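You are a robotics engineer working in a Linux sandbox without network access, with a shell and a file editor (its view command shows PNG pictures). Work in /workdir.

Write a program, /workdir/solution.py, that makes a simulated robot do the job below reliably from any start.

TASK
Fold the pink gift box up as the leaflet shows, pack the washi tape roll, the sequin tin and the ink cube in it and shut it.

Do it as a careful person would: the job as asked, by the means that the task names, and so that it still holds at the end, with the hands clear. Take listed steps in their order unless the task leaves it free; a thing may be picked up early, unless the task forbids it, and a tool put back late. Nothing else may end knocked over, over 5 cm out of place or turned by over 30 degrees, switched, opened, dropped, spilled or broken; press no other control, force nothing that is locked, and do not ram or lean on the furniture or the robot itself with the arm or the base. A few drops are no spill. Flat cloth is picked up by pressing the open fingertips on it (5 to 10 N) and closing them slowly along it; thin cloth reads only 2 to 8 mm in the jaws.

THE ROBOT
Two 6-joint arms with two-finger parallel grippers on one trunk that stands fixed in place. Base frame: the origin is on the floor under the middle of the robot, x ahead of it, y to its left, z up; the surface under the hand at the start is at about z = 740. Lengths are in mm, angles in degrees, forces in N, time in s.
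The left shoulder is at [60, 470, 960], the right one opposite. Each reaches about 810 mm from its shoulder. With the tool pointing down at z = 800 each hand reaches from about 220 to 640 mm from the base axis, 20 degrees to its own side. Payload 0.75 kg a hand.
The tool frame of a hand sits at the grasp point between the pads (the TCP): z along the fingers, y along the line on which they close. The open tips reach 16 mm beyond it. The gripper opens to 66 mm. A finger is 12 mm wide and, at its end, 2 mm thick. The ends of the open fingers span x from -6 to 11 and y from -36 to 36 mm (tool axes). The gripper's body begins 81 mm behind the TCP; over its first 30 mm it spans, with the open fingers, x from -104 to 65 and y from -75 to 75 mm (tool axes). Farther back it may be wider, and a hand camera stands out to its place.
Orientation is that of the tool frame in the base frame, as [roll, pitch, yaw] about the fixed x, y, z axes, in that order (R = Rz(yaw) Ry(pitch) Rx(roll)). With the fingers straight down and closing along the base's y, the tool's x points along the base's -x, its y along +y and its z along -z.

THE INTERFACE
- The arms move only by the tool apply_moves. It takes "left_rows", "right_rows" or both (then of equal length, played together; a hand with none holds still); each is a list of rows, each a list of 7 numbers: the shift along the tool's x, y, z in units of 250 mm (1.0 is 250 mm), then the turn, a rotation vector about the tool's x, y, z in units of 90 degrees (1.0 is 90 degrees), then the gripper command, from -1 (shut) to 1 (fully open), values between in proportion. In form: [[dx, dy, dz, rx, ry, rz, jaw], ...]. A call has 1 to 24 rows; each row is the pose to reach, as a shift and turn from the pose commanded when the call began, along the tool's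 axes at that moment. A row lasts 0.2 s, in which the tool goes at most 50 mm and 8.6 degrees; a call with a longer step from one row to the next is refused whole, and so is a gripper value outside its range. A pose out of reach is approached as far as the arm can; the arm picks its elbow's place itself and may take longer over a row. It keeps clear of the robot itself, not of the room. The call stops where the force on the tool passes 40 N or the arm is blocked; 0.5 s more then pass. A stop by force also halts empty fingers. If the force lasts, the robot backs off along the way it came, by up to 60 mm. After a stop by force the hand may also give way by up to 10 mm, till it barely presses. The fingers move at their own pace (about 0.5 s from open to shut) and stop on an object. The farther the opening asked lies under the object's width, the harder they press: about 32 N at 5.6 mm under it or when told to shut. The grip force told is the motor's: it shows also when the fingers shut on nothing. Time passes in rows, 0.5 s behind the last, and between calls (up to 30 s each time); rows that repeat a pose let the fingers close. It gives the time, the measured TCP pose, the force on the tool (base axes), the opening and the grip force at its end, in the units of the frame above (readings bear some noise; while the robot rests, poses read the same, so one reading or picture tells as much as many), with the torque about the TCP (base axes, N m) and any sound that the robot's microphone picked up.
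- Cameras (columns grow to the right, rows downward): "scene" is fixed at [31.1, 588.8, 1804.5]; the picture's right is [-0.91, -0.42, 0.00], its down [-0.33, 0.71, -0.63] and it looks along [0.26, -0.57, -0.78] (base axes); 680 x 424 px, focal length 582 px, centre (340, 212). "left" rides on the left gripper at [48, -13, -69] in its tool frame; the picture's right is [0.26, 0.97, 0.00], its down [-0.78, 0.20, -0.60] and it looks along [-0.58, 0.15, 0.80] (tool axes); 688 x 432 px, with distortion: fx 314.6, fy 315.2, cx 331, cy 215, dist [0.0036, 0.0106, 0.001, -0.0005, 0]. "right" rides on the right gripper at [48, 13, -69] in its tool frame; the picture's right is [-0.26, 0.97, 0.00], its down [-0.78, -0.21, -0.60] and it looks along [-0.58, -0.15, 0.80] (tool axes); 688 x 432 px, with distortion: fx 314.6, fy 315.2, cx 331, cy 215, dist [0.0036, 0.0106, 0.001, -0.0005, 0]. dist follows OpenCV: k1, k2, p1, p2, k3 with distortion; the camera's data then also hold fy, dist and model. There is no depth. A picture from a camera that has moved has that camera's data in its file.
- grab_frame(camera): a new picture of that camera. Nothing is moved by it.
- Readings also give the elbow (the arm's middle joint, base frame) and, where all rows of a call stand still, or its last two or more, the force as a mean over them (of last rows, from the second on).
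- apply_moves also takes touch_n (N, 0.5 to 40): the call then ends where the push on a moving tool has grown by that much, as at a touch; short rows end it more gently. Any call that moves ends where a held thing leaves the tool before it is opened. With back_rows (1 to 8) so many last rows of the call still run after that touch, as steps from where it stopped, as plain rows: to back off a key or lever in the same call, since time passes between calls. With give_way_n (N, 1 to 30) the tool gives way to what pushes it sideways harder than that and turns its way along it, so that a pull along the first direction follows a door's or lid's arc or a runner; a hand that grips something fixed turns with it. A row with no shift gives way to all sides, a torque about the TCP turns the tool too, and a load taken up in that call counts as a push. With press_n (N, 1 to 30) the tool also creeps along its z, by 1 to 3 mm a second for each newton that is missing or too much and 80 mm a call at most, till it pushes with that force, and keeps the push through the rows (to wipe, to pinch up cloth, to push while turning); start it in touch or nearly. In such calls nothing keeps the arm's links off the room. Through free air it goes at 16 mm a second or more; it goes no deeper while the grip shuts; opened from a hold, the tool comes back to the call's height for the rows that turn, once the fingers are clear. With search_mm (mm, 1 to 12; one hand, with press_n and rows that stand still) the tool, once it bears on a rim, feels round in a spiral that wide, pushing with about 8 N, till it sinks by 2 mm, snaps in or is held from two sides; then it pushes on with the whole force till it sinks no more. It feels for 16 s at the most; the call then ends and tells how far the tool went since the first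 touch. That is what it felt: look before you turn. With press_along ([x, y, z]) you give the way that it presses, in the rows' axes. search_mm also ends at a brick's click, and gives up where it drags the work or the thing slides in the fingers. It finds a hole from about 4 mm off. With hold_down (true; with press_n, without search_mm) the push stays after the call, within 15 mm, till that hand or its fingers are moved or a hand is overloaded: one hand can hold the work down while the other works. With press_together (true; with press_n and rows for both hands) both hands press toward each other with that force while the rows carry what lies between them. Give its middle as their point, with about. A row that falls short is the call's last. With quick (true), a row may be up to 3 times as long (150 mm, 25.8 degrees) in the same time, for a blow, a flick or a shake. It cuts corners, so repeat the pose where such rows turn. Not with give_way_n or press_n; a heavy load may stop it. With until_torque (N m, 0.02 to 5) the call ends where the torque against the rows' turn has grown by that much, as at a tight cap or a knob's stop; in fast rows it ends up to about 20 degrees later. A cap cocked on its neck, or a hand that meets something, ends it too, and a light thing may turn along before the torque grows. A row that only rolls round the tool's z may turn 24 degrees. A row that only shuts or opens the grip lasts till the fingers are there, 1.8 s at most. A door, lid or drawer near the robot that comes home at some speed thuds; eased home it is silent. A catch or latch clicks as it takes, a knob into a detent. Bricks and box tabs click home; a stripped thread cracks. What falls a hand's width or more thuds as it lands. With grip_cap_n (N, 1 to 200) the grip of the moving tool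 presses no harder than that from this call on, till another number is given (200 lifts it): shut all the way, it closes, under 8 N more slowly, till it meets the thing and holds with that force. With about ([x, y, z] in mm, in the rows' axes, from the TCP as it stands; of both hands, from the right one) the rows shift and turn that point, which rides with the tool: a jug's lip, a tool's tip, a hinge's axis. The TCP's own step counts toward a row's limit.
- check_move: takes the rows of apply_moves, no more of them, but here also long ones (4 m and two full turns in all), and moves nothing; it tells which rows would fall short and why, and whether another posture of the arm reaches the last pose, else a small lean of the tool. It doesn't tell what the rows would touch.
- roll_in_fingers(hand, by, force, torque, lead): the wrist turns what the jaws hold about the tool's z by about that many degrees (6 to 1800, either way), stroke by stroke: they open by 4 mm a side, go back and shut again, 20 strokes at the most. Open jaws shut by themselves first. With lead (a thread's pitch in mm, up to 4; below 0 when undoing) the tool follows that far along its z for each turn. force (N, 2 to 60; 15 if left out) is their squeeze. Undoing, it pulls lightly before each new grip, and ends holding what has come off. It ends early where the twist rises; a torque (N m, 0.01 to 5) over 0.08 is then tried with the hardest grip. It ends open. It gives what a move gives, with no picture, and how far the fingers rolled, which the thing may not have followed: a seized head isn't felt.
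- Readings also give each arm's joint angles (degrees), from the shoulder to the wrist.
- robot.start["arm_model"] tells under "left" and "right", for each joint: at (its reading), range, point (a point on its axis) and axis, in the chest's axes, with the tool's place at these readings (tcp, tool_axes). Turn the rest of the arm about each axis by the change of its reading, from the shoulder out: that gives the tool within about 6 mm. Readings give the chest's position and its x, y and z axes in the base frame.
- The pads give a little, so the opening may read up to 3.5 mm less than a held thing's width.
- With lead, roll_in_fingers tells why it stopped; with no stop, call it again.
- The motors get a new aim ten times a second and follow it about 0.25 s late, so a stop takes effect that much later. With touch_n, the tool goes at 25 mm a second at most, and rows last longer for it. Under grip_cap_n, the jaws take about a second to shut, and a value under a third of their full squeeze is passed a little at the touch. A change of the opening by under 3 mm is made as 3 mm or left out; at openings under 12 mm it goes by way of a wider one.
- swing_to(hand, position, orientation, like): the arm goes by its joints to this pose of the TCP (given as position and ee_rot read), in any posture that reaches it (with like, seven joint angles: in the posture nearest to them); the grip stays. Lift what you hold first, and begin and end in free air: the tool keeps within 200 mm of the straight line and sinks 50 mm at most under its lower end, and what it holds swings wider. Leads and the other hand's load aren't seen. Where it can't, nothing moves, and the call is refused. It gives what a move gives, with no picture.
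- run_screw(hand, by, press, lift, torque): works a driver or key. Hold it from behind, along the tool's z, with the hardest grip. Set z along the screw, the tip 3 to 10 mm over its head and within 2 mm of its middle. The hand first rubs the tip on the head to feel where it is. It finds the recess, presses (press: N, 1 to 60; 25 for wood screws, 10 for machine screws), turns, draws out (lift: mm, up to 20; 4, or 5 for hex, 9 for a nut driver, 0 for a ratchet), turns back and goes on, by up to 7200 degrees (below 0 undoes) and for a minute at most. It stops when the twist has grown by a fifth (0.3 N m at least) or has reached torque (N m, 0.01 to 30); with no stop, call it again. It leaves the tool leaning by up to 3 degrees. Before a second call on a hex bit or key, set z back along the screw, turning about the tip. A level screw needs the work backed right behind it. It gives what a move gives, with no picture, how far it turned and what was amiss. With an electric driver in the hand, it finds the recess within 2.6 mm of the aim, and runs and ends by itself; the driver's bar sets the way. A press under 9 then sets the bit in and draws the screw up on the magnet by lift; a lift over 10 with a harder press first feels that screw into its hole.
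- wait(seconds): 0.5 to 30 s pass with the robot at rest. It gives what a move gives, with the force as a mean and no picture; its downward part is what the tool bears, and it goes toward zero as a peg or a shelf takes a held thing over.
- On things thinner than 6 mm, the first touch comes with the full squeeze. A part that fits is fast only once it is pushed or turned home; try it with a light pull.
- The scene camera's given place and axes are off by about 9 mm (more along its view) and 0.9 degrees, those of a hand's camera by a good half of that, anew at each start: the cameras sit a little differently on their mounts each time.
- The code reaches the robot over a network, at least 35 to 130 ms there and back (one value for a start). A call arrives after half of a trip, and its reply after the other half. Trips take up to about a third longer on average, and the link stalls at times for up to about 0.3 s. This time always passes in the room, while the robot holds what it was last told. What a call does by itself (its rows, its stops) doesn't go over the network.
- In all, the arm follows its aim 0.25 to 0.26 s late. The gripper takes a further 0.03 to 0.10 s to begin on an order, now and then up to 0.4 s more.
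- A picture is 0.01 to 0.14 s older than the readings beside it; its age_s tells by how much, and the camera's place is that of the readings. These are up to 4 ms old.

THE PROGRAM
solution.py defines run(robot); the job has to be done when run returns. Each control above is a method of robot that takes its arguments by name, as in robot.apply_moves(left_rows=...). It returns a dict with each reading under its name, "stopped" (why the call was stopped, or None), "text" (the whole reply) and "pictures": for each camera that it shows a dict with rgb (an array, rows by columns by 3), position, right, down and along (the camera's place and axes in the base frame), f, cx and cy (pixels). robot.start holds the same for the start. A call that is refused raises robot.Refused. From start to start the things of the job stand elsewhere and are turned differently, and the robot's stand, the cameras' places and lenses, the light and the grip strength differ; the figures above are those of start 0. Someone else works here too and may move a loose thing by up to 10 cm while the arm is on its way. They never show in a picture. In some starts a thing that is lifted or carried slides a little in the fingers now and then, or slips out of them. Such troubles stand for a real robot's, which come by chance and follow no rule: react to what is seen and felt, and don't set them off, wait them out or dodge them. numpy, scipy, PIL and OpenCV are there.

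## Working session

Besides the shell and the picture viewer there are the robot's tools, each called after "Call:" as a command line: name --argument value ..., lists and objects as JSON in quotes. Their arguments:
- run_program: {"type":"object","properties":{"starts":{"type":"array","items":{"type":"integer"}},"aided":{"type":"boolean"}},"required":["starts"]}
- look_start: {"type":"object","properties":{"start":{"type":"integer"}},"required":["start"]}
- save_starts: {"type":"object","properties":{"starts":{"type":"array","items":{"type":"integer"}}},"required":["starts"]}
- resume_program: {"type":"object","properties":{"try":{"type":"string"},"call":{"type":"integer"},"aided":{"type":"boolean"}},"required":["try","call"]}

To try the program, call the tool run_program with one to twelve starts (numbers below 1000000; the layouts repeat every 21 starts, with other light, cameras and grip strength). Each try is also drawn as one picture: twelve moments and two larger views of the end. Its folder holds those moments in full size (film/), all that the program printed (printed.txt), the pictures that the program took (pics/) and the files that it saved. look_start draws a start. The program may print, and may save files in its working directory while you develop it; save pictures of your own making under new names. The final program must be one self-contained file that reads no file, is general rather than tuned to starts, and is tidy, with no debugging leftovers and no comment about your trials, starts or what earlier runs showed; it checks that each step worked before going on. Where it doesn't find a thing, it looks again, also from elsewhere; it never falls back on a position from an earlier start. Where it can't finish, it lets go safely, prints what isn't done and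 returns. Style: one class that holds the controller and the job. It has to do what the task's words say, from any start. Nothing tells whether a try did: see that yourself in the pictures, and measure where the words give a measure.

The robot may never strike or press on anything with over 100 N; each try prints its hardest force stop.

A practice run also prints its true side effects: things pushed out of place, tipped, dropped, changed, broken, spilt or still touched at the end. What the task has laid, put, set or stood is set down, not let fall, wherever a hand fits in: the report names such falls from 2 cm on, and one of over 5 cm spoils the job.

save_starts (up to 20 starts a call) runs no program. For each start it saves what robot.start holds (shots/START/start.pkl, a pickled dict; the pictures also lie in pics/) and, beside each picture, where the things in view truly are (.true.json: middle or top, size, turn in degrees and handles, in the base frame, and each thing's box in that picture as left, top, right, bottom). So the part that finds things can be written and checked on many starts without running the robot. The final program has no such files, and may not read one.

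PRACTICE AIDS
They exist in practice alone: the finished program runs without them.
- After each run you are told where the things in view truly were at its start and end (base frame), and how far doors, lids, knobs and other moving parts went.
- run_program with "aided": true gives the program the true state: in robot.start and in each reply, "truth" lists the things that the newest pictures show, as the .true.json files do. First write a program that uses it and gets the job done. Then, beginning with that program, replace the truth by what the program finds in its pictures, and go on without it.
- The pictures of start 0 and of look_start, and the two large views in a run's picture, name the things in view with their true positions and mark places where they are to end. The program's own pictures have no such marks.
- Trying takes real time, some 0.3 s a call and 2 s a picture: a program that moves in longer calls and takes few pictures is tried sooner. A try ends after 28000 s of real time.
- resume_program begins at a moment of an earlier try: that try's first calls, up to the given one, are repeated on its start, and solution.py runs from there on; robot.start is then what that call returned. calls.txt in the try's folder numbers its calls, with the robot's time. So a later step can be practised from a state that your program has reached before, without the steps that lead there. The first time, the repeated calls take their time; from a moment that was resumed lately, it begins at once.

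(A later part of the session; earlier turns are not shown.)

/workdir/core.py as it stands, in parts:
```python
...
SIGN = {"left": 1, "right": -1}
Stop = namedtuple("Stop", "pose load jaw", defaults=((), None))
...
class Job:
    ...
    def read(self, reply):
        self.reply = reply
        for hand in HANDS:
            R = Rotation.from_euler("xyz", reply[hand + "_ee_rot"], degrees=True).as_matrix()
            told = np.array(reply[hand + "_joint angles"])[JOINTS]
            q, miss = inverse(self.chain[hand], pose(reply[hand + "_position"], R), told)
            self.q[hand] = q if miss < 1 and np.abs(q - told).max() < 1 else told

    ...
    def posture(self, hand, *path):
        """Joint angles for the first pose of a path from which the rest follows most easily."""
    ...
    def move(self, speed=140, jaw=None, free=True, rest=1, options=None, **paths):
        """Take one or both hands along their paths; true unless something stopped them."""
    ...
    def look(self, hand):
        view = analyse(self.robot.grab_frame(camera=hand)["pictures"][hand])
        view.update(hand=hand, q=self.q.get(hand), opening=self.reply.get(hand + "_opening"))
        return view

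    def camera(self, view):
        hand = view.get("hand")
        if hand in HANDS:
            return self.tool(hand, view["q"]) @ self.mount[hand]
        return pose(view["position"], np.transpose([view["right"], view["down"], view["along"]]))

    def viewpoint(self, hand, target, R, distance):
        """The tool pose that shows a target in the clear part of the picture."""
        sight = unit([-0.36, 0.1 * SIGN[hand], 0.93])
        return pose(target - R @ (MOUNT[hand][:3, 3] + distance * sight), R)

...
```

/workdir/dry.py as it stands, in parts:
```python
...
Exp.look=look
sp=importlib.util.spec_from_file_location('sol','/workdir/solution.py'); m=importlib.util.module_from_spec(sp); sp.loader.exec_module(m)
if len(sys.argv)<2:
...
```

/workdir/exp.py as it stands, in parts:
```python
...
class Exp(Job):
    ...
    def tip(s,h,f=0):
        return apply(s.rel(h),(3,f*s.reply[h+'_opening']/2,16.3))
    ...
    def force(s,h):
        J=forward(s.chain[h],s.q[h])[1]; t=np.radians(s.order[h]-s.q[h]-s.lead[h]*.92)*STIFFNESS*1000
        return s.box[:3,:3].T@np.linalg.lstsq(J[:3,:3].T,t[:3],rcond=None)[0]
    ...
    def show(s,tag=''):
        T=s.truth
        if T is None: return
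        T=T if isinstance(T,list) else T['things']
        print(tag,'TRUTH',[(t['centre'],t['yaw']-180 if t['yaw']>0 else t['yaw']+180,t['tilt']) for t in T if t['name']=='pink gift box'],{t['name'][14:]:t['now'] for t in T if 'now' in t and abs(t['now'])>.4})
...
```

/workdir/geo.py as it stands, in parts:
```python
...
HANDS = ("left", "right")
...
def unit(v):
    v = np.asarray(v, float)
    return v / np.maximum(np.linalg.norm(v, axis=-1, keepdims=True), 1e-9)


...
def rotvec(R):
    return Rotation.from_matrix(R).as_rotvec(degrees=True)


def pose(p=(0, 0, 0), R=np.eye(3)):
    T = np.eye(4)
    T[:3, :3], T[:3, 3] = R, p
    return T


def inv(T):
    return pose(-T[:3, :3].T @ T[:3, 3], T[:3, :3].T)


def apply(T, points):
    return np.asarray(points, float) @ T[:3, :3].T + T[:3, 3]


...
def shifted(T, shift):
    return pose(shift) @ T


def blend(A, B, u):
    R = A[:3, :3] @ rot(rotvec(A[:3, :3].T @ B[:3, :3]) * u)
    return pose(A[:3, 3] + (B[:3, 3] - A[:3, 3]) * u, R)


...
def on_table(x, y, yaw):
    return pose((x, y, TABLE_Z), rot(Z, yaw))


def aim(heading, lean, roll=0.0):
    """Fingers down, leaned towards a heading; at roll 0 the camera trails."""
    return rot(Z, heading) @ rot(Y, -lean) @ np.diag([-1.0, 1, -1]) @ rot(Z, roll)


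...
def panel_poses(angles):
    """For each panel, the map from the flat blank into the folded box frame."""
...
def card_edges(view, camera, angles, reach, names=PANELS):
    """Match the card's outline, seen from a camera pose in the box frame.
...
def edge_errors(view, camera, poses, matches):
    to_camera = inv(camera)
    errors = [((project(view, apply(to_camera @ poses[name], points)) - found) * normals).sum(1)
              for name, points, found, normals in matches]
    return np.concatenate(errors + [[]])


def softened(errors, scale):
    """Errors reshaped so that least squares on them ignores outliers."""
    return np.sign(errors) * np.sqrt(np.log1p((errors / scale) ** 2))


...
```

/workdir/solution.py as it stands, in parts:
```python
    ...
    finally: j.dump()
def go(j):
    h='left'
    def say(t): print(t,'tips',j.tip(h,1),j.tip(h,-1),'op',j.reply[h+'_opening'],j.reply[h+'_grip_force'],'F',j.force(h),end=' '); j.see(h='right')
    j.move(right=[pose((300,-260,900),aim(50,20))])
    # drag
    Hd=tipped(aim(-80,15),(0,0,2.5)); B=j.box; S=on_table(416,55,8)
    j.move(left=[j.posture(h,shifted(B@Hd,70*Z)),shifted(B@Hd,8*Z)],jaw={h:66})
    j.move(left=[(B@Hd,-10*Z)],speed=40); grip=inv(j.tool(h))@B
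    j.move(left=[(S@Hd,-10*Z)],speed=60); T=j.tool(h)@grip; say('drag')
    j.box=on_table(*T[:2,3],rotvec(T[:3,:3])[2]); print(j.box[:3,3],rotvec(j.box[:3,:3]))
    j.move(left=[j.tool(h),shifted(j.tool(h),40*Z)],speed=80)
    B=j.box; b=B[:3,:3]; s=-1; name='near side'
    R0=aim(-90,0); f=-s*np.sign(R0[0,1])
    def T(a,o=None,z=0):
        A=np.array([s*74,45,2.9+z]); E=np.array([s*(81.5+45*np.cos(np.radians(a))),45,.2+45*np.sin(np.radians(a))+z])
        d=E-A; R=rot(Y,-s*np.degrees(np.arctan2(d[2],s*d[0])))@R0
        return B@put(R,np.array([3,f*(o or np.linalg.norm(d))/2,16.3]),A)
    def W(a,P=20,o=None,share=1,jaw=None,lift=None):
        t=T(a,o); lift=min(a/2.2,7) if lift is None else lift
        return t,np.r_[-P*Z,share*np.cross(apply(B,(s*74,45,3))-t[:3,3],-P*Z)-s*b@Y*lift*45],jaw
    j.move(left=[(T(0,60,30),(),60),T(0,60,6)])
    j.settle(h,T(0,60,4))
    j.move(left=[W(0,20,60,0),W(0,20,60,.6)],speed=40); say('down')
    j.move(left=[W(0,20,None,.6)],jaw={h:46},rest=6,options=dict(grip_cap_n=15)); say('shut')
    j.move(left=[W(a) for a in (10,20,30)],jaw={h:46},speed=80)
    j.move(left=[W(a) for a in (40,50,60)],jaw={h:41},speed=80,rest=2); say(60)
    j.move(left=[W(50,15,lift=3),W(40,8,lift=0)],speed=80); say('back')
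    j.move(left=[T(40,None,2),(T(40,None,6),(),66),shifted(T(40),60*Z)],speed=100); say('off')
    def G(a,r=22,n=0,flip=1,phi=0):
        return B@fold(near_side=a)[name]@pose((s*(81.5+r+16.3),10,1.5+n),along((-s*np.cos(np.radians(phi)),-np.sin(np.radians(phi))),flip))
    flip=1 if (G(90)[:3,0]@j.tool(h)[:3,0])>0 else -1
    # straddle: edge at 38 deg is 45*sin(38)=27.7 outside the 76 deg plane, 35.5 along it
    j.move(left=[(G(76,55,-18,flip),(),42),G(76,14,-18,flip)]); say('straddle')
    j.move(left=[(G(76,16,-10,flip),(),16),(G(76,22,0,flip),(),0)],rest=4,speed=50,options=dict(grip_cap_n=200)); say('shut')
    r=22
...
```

Call:
resume_program --try "006_start3" --call 25 --aided true

```text
start 3: the program ran to its end; ended at 148 s after 58 calls; force stops 0; side effects: none; picture: runs/024_start3/film.png
truly, at the start (base frame, mm): pink gift box middle [416.0, 35.0, 741.0], turned 179.0 degrees; washi tape roll middle [380.0, -333.0, 750.0], turned -89.0 degrees; pink gift box inside top [416.0, 33.0, 743.0], turned 179.0 degrees; sequin tin middle [453.0, -317.0, 750.0], turned -84.0 degrees; ink cube middle [537.0, -336.0, 750.0], turned -82.0 degrees; pink gift box right side middle [312.0, 37.0, 741.0], turned to 0.0 degrees (shut 90.0, open 0.0); price board middle [409.0, -487.0, 777.0], turned -90.0 degrees; ball nut middle [329.0, -455.0, 752.0], turned -90.0 degrees; pink gift box right front ear middle [314.0, 134.0, 741.0], turned to -0.0 degrees (shut 90.0, open 0.0); pink gift box lid flap middle [411.0, -233.0, 741.0], turned to 0.0 degrees (shut 90.0, open 0.0); pink gift box front wall middle [418.0, 129.0, 741.0], turned to -0.0 degrees (shut 90.0, open 0.0); pink gift box right back ear middle [310.0, -57.0, 741.0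], turned to 0.0 degrees (shut 90.0, open 0.0); header sign middle [489.0, -487.0, 779.0], turned -90.0 degrees; pink gift box wall top middle [419.0, 155.0, 741.0], turned to -0.0 degrees (shut 90.0, open 0.0); pink gift box back wall middle [414.0, -59.0, 741.0], turned to -0.0 degrees (shut 90.0, open 0.0); stand post middle [574.0, -452.0, 835.0], turned -90.0 degrees
truly, at the end (base frame, mm): pink gift box middle [411.0, 50.0, 742.0], turned -178.0 degrees; washi tape roll middle [380.0, -333.0, 750.0], turned -89.0 degrees; pink gift box inside top [411.0, 48.0, 743.0], turned -178.0 degrees; sequin tin middle [453.0, -317.0, 750.0], turned -84.0 degrees; ink cube middle [537.0, -336.0, 750.0], turned -82.0 degrees; pink gift box right side middle [307.0, 46.0, 742.0], turned to 0.0 degrees (shut 90.0, open 0.0); pink gift box right front ear middle [303.0, 143.0, 742.0], turned to 0.1 degrees (shut 90.0, open 0.0); pink gift box right back ear middle [310.0, -47.0, 742.0], turned to 0.6 degrees (shut 90.0, open 0.0); pink gift box front wall middle [408.0, 144.0, 742.0], turned to 0.1 degrees (shut 90.0, open 0.0); pink gift box back wall middle [414.0, -44.0, 742.0], turned to 0.0 degrees (shut 90.0, open 0.0); pink gift box wall top middle [407.0, 170.0, 742.0], turned to -0.0 degrees (shut 90.0, open 0.0); pink gift box inner wall middle [406.0, 195.0, 742.0], turned to -0.0 degrees (shut 90.0, open 0.0); pink gift box left side middle [515.0, 53.0, 742.0], turned to 0.1 degrees (shut 90.0, open 0.0); pink gift box right lid wing middle [323.0, -139.0, 742.0], turned to 0.1 degrees (shut 90.0, open 0.0); pink gift box lid flap middle [420.0, -218.0, 741.0], turned to -0.0 degrees (shut 90.0, open 0.0); pink gift box left front ear middle [511.0, 150.0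, 742.0], turned to -0.0 degrees (shut 90.0, open 0.0)
truly, parts that move: pink gift box right side turns from 90 (shut) to 0 (open) degrees: 0 at the start, 0 to 0.3 on the way, 0 at the end; pink gift box right front ear turns from 90 (shut) to 0 (open) degrees: -0 at the start, -0 to 0.1 on the way, 0.1 at the end; pink gift box lid flap turns from 90 (shut) to 0 (open) degrees: 0 at the start, 0 to 0 on the way, -0 at the end; pink gift box front wall turns from 90 (shut) to 0 (open) degrees: -0 at the start, -0 to 0.1 on the way, 0.1 at the end; pink gift box right back ear turns from 90 (shut) to 0 (open) degrees: 0 at the start, 0 to 0.6 on the way, 0.6 at the end; pink gift box wall top turns from 90 (shut) to 0 (open) degrees: -0 at the start, -0 to -0 on the way, -0 at the end; pink gift box back wall turns from 90 (shut) to 0 (open) degrees: -0 at the start, -0 to 0.1 on the way, 0 at the end; pink gift box right lid wing turns from 90 (shut) to 0 (open) degrees: 0 at the start, 0 to 0.1 on the way, 0.1 at the end
3.8   46.2    0.5] op 48.2 4.0 F [ -0.1  -1.5 -21.8] #40  TRUTH [([407.0, 52.0, 742.0], 3.0, 0)] {}
60 tips [-75.4  45.6   3.3] [-98.2  45.3  28.8] op 34.2 0.1 F [ -6.5  16.5 -11.5] #43  TRUTH [([407.0, 52.0, 741.0], 3.0, 0)] {}
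back tips [-75.5  45.6   3.6] [-109.7   45.8   24. ] op 39.8 0.0 F [-0.1  1.2 -6.9] #45  TRUTH [([407.0, 51.0, 741.0], 3.0, 0)] {}
off tips [-68.1  43.2  57.6] [-123.9   43.7   92.5] op 65.8 0.1 F [-0.  -0.1  0.6] #47  TRUTH [([411.0, 50.0, 742.0], 2.0, 0)] {}
straddle tips [-80.4  13.8  17.4] [-120.1   13.7    7.5] op 40.9 0.0 F [ 0.4 -0.9 -1. ] #49  TRUTH [([411.0, 50.0, 742.0], 2.0, 0)] {}
shut tips [-87.1  13.6  22.9] [-87.1  13.6  22.9] op 0.0 16.2 F [0.  0.  0.6] #51  TRUTH [([411.0, 50.0, 742.0], 2.0, 0)] {}
(80, 0) tips [-86.6  14.1  19.3] [-86.6  14.1  19.3] op 0.0 15.4 F [-1.1  2.8  1.8] #53  TRUTH [([411.0, 50.0, 742.0], 2.0, 0)] {}
open tips [-82.2  13.   28.3] [-105.7   12.8    9.7] op 30.0 0.0 F [-0.   0.  -0.6] #55  TRUTH [([411.0, 50.0, 742.0], 2.0, 0)] {}
(80, 5) tips [-85.6  16.3   8.4] [-85.6  16.3   8.4] op 0.0 15.7 F [ 1.3 -2.6 -3. ] #59  TRUTH [([411.0, 50.0, 741.0], 2.0, 0)] {}
open tips [-73.3  14.5  22. ] [-95.6  14.6   4.2] op 28.6 0.1 F [-0.   0.  -0.6] #61  TRUTH [([411.0, 50.0, 741.0], 2.0, 0)] {'right back ear': 0.6}
(100, 0) tips [-79.8  13.5   9.1] [-79.8  13.5   9.1] op 0.0 15.9 F [-2.6  5.1  2.2] #64  TRUTH [([411.0, 49.0, 741.0], 2.0, 0)] {'right back ear': 0.6}
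open tips [-69.7  11.8  16.8] [-98.2  11.9   7.3] op 30.0 0.1 F [-0.5  0.9  1. ] #66  TRUTH [([411.0, 49.0, 741.0], 2.0, 0)] {'right back ear': 0.6}
(115, 0) tips [-76.3  13.6   7.2] [-76.3  13.6   7.2] op 0.0 15.7 F [ 1.8 -3.5 -3.6] #69  TRUTH [([411.0, 49.0, 741.0], 2.0, 0)] {'right back ear': 0.6}
open tips [-67.2  12.6  12.2] [-97.2  12.5  10.5] op 30.0 0.3 F [-0.5  0.9  1. ] #71  TRUTH [([411.0, 49.0, 741.0], 2.0, 0)] {'right back ear': 0.6}
(115, 5) tips [-76.5  14.2   7.6] [-76.5  14.2   7.6] op 0.0 15.1 F [ 1.2 -1.6 -2.8] #75  TRUTH [([411.0, 49.0, 741.0], 2.0, 0)] {'right back ear': 0.6}
open tips [-66.5  13.1  13. ] [-96.5  13.1  11.3] op 30.0 0.1 F [-0.5  0.9  1. ] #77  TRUTH [([411.0, 50.0, 741.0], 2.0, 0)] {'right back ear': 0.6}
(125, 0) tips [-75.   14.9   5. ] [-75.   14.9   5. ] op 0.0 15.3 F [-1.3  2.4  1.4] #80  TRUTH [([411.0, 50.0, 741.0], 2.0, 0)] {'right back ear': 0.6}
open tips [-66.3  13.6   8. ] [-96.1  13.7  11.9] op 30.0 0.1 F [-0.5  0.9  1. ] #82  TRUTH [([411.0, 50.0, 742.0], 2.0, 0)] {'right back ear': 0.6}
```

```bash
cd /workdir
cat >> core.py <<'E'

    def locate(self, views, free=(), reaches=(28, 16, 8, 4, 4)):
        """Fit the box's place, and the angles of the named creases, to pictures."""
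        cameras, before = [self.camera(v) for v in views], dict(self.angles)
        first = np.r_[self.box[:2, 3], rotvec(self.box[:3, :3])[2], [before[n] for n in free]]
        spread = np.r_[30, 30, 10, np.full(len(free), 15)]

        def adopt(x):
            self.box, self.angles = on_table(*x[:3]), {**before, **dict(zip(free, x[3:]))}

        def errors(x):
            adopt(x)
            poses = panel_poses(self.angles)
            return np.concatenate([edge_errors(v, inv(self.box) @ c, poses, m)
                                   for v, c, m in zip(views, cameras, matches)])

        x = first
        for reach in reaches:
            matches = [card_edges(v, inv(self.box) @ c, self.angles, reach) for v, c in zip(views, cameras)]
            x = least_squares(lambda x: np.r_[softened(errors(x), reach / 4), (x - first) / spread],
                              x, max_nfev=8).x
            adopt(x)
        return errors(x), matches

    def lookout(self, hand):
        s = SIGN[hand]
        heading = rotvec(self.box[:3, :3])[2] - s * 62
        return self.viewpoint(hand, apply(self.box, (0, s * 25, 10)), aim(heading, 22), 290)

    def inspect(self, free=()):
        self.move(**{h: [Stop(self.posture(h, self.lookout(h)), jaw=66)] for h in HANDS})
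        return self.locate([self.look(h) for h in HANDS], free)

    def slide(self, goal):
        """Drag the flat blank to a place, with a hand on each end."""
        holds = {"left": finger_at(aim(-70, 25), (0, 100, 2.5)),
                 "right": finger_at(aim(70, 25), (0, -170, 2.5))}
        start = self.box
        self.move(**{h: [shifted(start @ T, 60 * Z), shifted(start @ T, 8 * Z)] for h, T in holds.items()})
        self.move(speed=40, **{h: [Stop(start @ T, -12 * Z)] for h, T in holds.items()})
        ways = {h: (goal @ T - start @ T)[:3, 3] for h, T in holds.items()}
        self.move(speed=50, rest=2, **{h: [Stop(blend(start, goal, u) @ T, 4 * unit(ways[h]) - 12 * Z) for u in (0, .25, .5, .75, 1)]
                               for h, T in holds.items()})
        self.move(speed=60, **{h: [Stop(goal @ T, -12 * Z), goal @ T, shifted(goal @ T, 50 * Z)] for h, T in holds.items()})
        self.box = goal
E
cat >> geo.py <<'E'


def finger_at(R, point, side=0.0):
    """The tool pose that puts a fingertip, so far off the tool's middle, at a point."""
    return pose(np.asarray(point, float) - R @ (3, side, 16.3), R)
E
cat >> exp.py <<'E'
def check(j,free=(),tag=''):
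    e,m=j.inspect(free); print(tag,'FIT',len(e),'med',np.median(np.abs(e)).round(2),j.box[:2,3],rotvec(j.box[:3,:3])[2].round(1),{n:round(float(j.angles[n]),1) for n in free},end=' '); j.show(f'#{j.robot.n}')
def true(j,name):
    T=j.truth
    if T is None: return np.nan
    T=T if isinstance(T,list) else T['things']
    name=name.replace('near','right').replace('far','left')
    return next((t['now'] for t in T if t['name'][14:]==name),np.nan)
E
cat >> dry.py <<'E'
E
sed -i 's/^Exp.look=look/Exp.look=look\nExp.locate=lambda j,v,free=(),**k:(np.zeros(3),None)/' dry.py
python - <<'E'
s=open('/workdir/solution.py').read()
a=s.index("    j.move(right=[pose((300"); b=s.index("    B=j.box; b=B[:3,:3]; s=-1")
s=s[:a]+"    check(j); j.slide(on_table(416,55,8)); check(j)\n"+s[b:]
s=s.replace("    j.move(left=[W(50,15","    if true(j,name)<50: return\n    j.move(left=[W(50,15")
s=s.replace("j.move(left=[(T(0,60,30),(),60),T(0,60,6)])","j.move(left=[(T(0,60,50),(),60),T(0,60,6)])")
s=s.replace("    r=22\n","    r=22\n    if true(j,name)<50: return\n")
s=s.replace("'tips',j.tip(h,1),j.tip(h,-1),'op',j.reply[h+'_opening'],j.reply[h+'_grip_force'],'F',j.force(h)","'tip',j.tip(h),'op',j.reply[h+'_opening'],j.reply[h+'_grip_force']")
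s=s.replace("def go(j):\n","def go(j):\n    if j.robot.start.get('fake'): j.box=on_table(418,27,-1)\n")
open('/workdir/solution.py','w').write(s)
E
python dry.py
```

```text
[]
dry ok 70.59999999999998
```

Call:
resume_program --try "006_start3" --call 25 --aided true

```text
start 3: the program ran to its end; ended at 87 s after 22 calls; force stops 2, the hardest at 40 N; side effects: gift box is still touched; picture: runs/025_start3/film.png
truly, at the start (base frame, mm): pink gift box middle [416.0, 35.0, 741.0], turned 179.0 degrees; washi tape roll middle [380.0, -333.0, 750.0], turned -89.0 degrees; pink gift box inside top [416.0, 33.0, 743.0], turned 179.0 degrees; sequin tin middle [453.0, -317.0, 750.0], turned -84.0 degrees; ink cube middle [537.0, -336.0, 750.0], turned -82.0 degrees; pink gift box right side middle [312.0, 37.0, 741.0], turned to 0.0 degrees (shut 90.0, open 0.0); price board middle [409.0, -487.0, 777.0], turned -90.0 degrees; ball nut middle [329.0, -455.0, 752.0], turned -90.0 degrees; pink gift box right front ear middle [314.0, 134.0, 741.0], turned to -0.0 degrees (shut 90.0, open 0.0); pink gift box lid flap middle [411.0, -233.0, 741.0], turned to 0.0 degrees (shut 90.0, open 0.0); pink gift box front wall middle [418.0, 129.0, 741.0], turned to -0.0 degrees (shut 90.0, open 0.0); pink gift box right back ear middle [310.0, -57.0, 741.0], turned to 0.0 degrees (shut 90.0, open 0.0); header sign middle [489.0, -487.0, 779.0], turned -90.0 degrees; pink gift box wall top middle [419.0, 155.0, 741.0], turned to -0.0 degrees (shut 90.0, open 0.0); pink gift box back wall middle [414.0, -59.0, 741.0], turned to -0.0 degrees (shut 90.0, open 0.0); stand post middle [574.0, -452.0, 835.0], turned -90.0 degrees
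truly, at the end (base frame, mm): pink gift box middle [413.0, 54.0, 741.0], turned -173.0 degrees; washi tape roll middle [380.0, -333.0, 750.0], turned -89.0 degrees; pink gift box inside top [413.0, 52.0, 743.0], turned -173.0 degrees; sequin tin middle [453.0, -317.0, 750.0], turned -84.0 degrees; ink cube middle [537.0, -336.0, 750.0], turned -82.0 degrees; pink gift box right side middle [311.0, 41.0, 749.0], turned to 19.8 degrees (shut 90.0, open 0.0); pink gift box right front ear middle [299.0, 137.0, 749.0], turned to 0.1 degrees (shut 90.0, open 0.0); pink gift box front wall middle [401.0, 148.0, 742.0], turned to 0.2 degrees (shut 90.0, open 0.0); pink gift box wall top middle [398.0, 173.0, 742.0], turned to -0.0 degrees (shut 90.0, open 0.0); pink gift box right back ear middle [323.0, -52.0, 749.0], turned to 0.0 degrees (shut 90.0, open 0.0); pink gift box inner wall middle [395.0, 199.0, 742.0], turned to 0.1 degrees (shut 90.0, open 0.0); pink gift box back wall middle [425.0, -39.0, 742.0], turned to 0.2 degrees (shut 90.0, open 0.0); pink gift box right lid wing middle [343.0, -142.0, 742.0], turned to 0.5 degrees (shut 90.0, open 0.0); pink gift box left side middle [516.0, 67.0, 742.0], turned to 0.0 degrees (shut 90.0, open 0.0); pink gift box left front ear middle [504.0, 163.0, 742.0], turned to -0.0 degrees (shut 90.0, open 0.0); pink gift box lid middle [436.0, -128.0, 742.0], turned to -0.3 degrees (shut 90.0, open 0.0)
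truly, parts that move: pink gift box right side turns from 90 (shut) to 0 (open) degrees: 0 at the start, 0 to 29.5 on the way, 19.8 at the end; pink gift box right front ear turns from 90 (shut) to 0 (open) degrees: -0 at the start, -0 to 0.1 on the way, 0.1 at the end; pink gift box lid flap turns from 90 (shut) to 0 (open) degrees: 0 at the start, 0 to 0.3 on the way, 0.3 at the end; pink gift box front wall turns from 90 (shut) to 0 (open) degrees: -0 at the start, -0.1 to 0.2 on the way, 0.2 at the end; pink gift box right back ear turns from 90 (shut) to 0 (open) degrees: 0 at the start, 0 to 0 on the way, 0 at the end; pink gift box wall top turns from 90 (shut) to 0 (open) degrees: -0 at the start, -0 to 0.4 on the way, -0 at the end; pink gift box back wall turns from 90 (shut) to 0 (open) degrees: -0 at the start, -0.1 to 0.5 on the way, 0.2 at the end; pink gift box right lid wing turns from 90 (shut) to 0 (open) degrees: 0 at the start, 0 to 0.5 on the way, 0.5 at the end
 FIT 441 med 0.22 [422.7  31.1] -1.4 {} #28 TRUTH [([416.0, 35.0, 741.0], -1.0, 0)] {}
STOP 31 stopped in row 4 (right hand): the force on the tool passed its limit at 40 N (the readings are from after the stop); the commanded pose is now the measured one []
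 FIT 440 med 0.19 [422.   51.1] 6.9 {} #35 TRUTH [([415.0, 55.0, 742.0], 7.0, 0)] {}
down tip [-104.3   44.9    1.9] op 59.6 0.0 #42  TRUTH [([415.0, 55.0, 742.0], 7.0, 0)] {}
shut tip [-102.9   45.     1.8] op 51.5 9.8 #44  TRUTH [([412.0, 55.0, 741.0], 7.0, 0)] {}
STOP 46 stopped in row 6 (left hand): the force on the tool passed its limit at 40 N (the readings are from after the stop); the commanded pose is now the measured one []
60 tip [-95.6  42.9  17. ] op 40.0 0.0 #47  TRUTH [([413.0, 54.0, 741.0], 7.0, 0)] {'right side': 19.8, 'back wall': 0.5, 'right lid wing': 0.5}
```

```bash
cd /workdir; ls; wc -l *.py
```

```text
V.pkl
__pycache__
an1.pkl
an1.py
an2.py
an3.py
an4.py
an5.py
core.py
dev.py
dry.py
e022.py
exp.py
geo.py
kin.py
off.py
pics
rect.py
runs
sheet.py
shots
solution.py
st_cal.pkl
start0
t1.py
t2.py
tab.py
tab2.py
tmpl.py
top.py
v
   15 an1.py
   29 an2.py
   10 an3.py
   43 an4.py
   17 an5.py
  289 core.py
   56 dev.py
   37 dry.py
   28 e022.py
   71 exp.py
  377 geo.py
   34 kin.py
   19 off.py
   14 rect.py
   17 sheet.py
   43 solution.py
   12 t1.py
    8 t2.py
   12 tab.py
   18 tab2.py
   54 tmpl.py
   17 top.py
 1220 total
```

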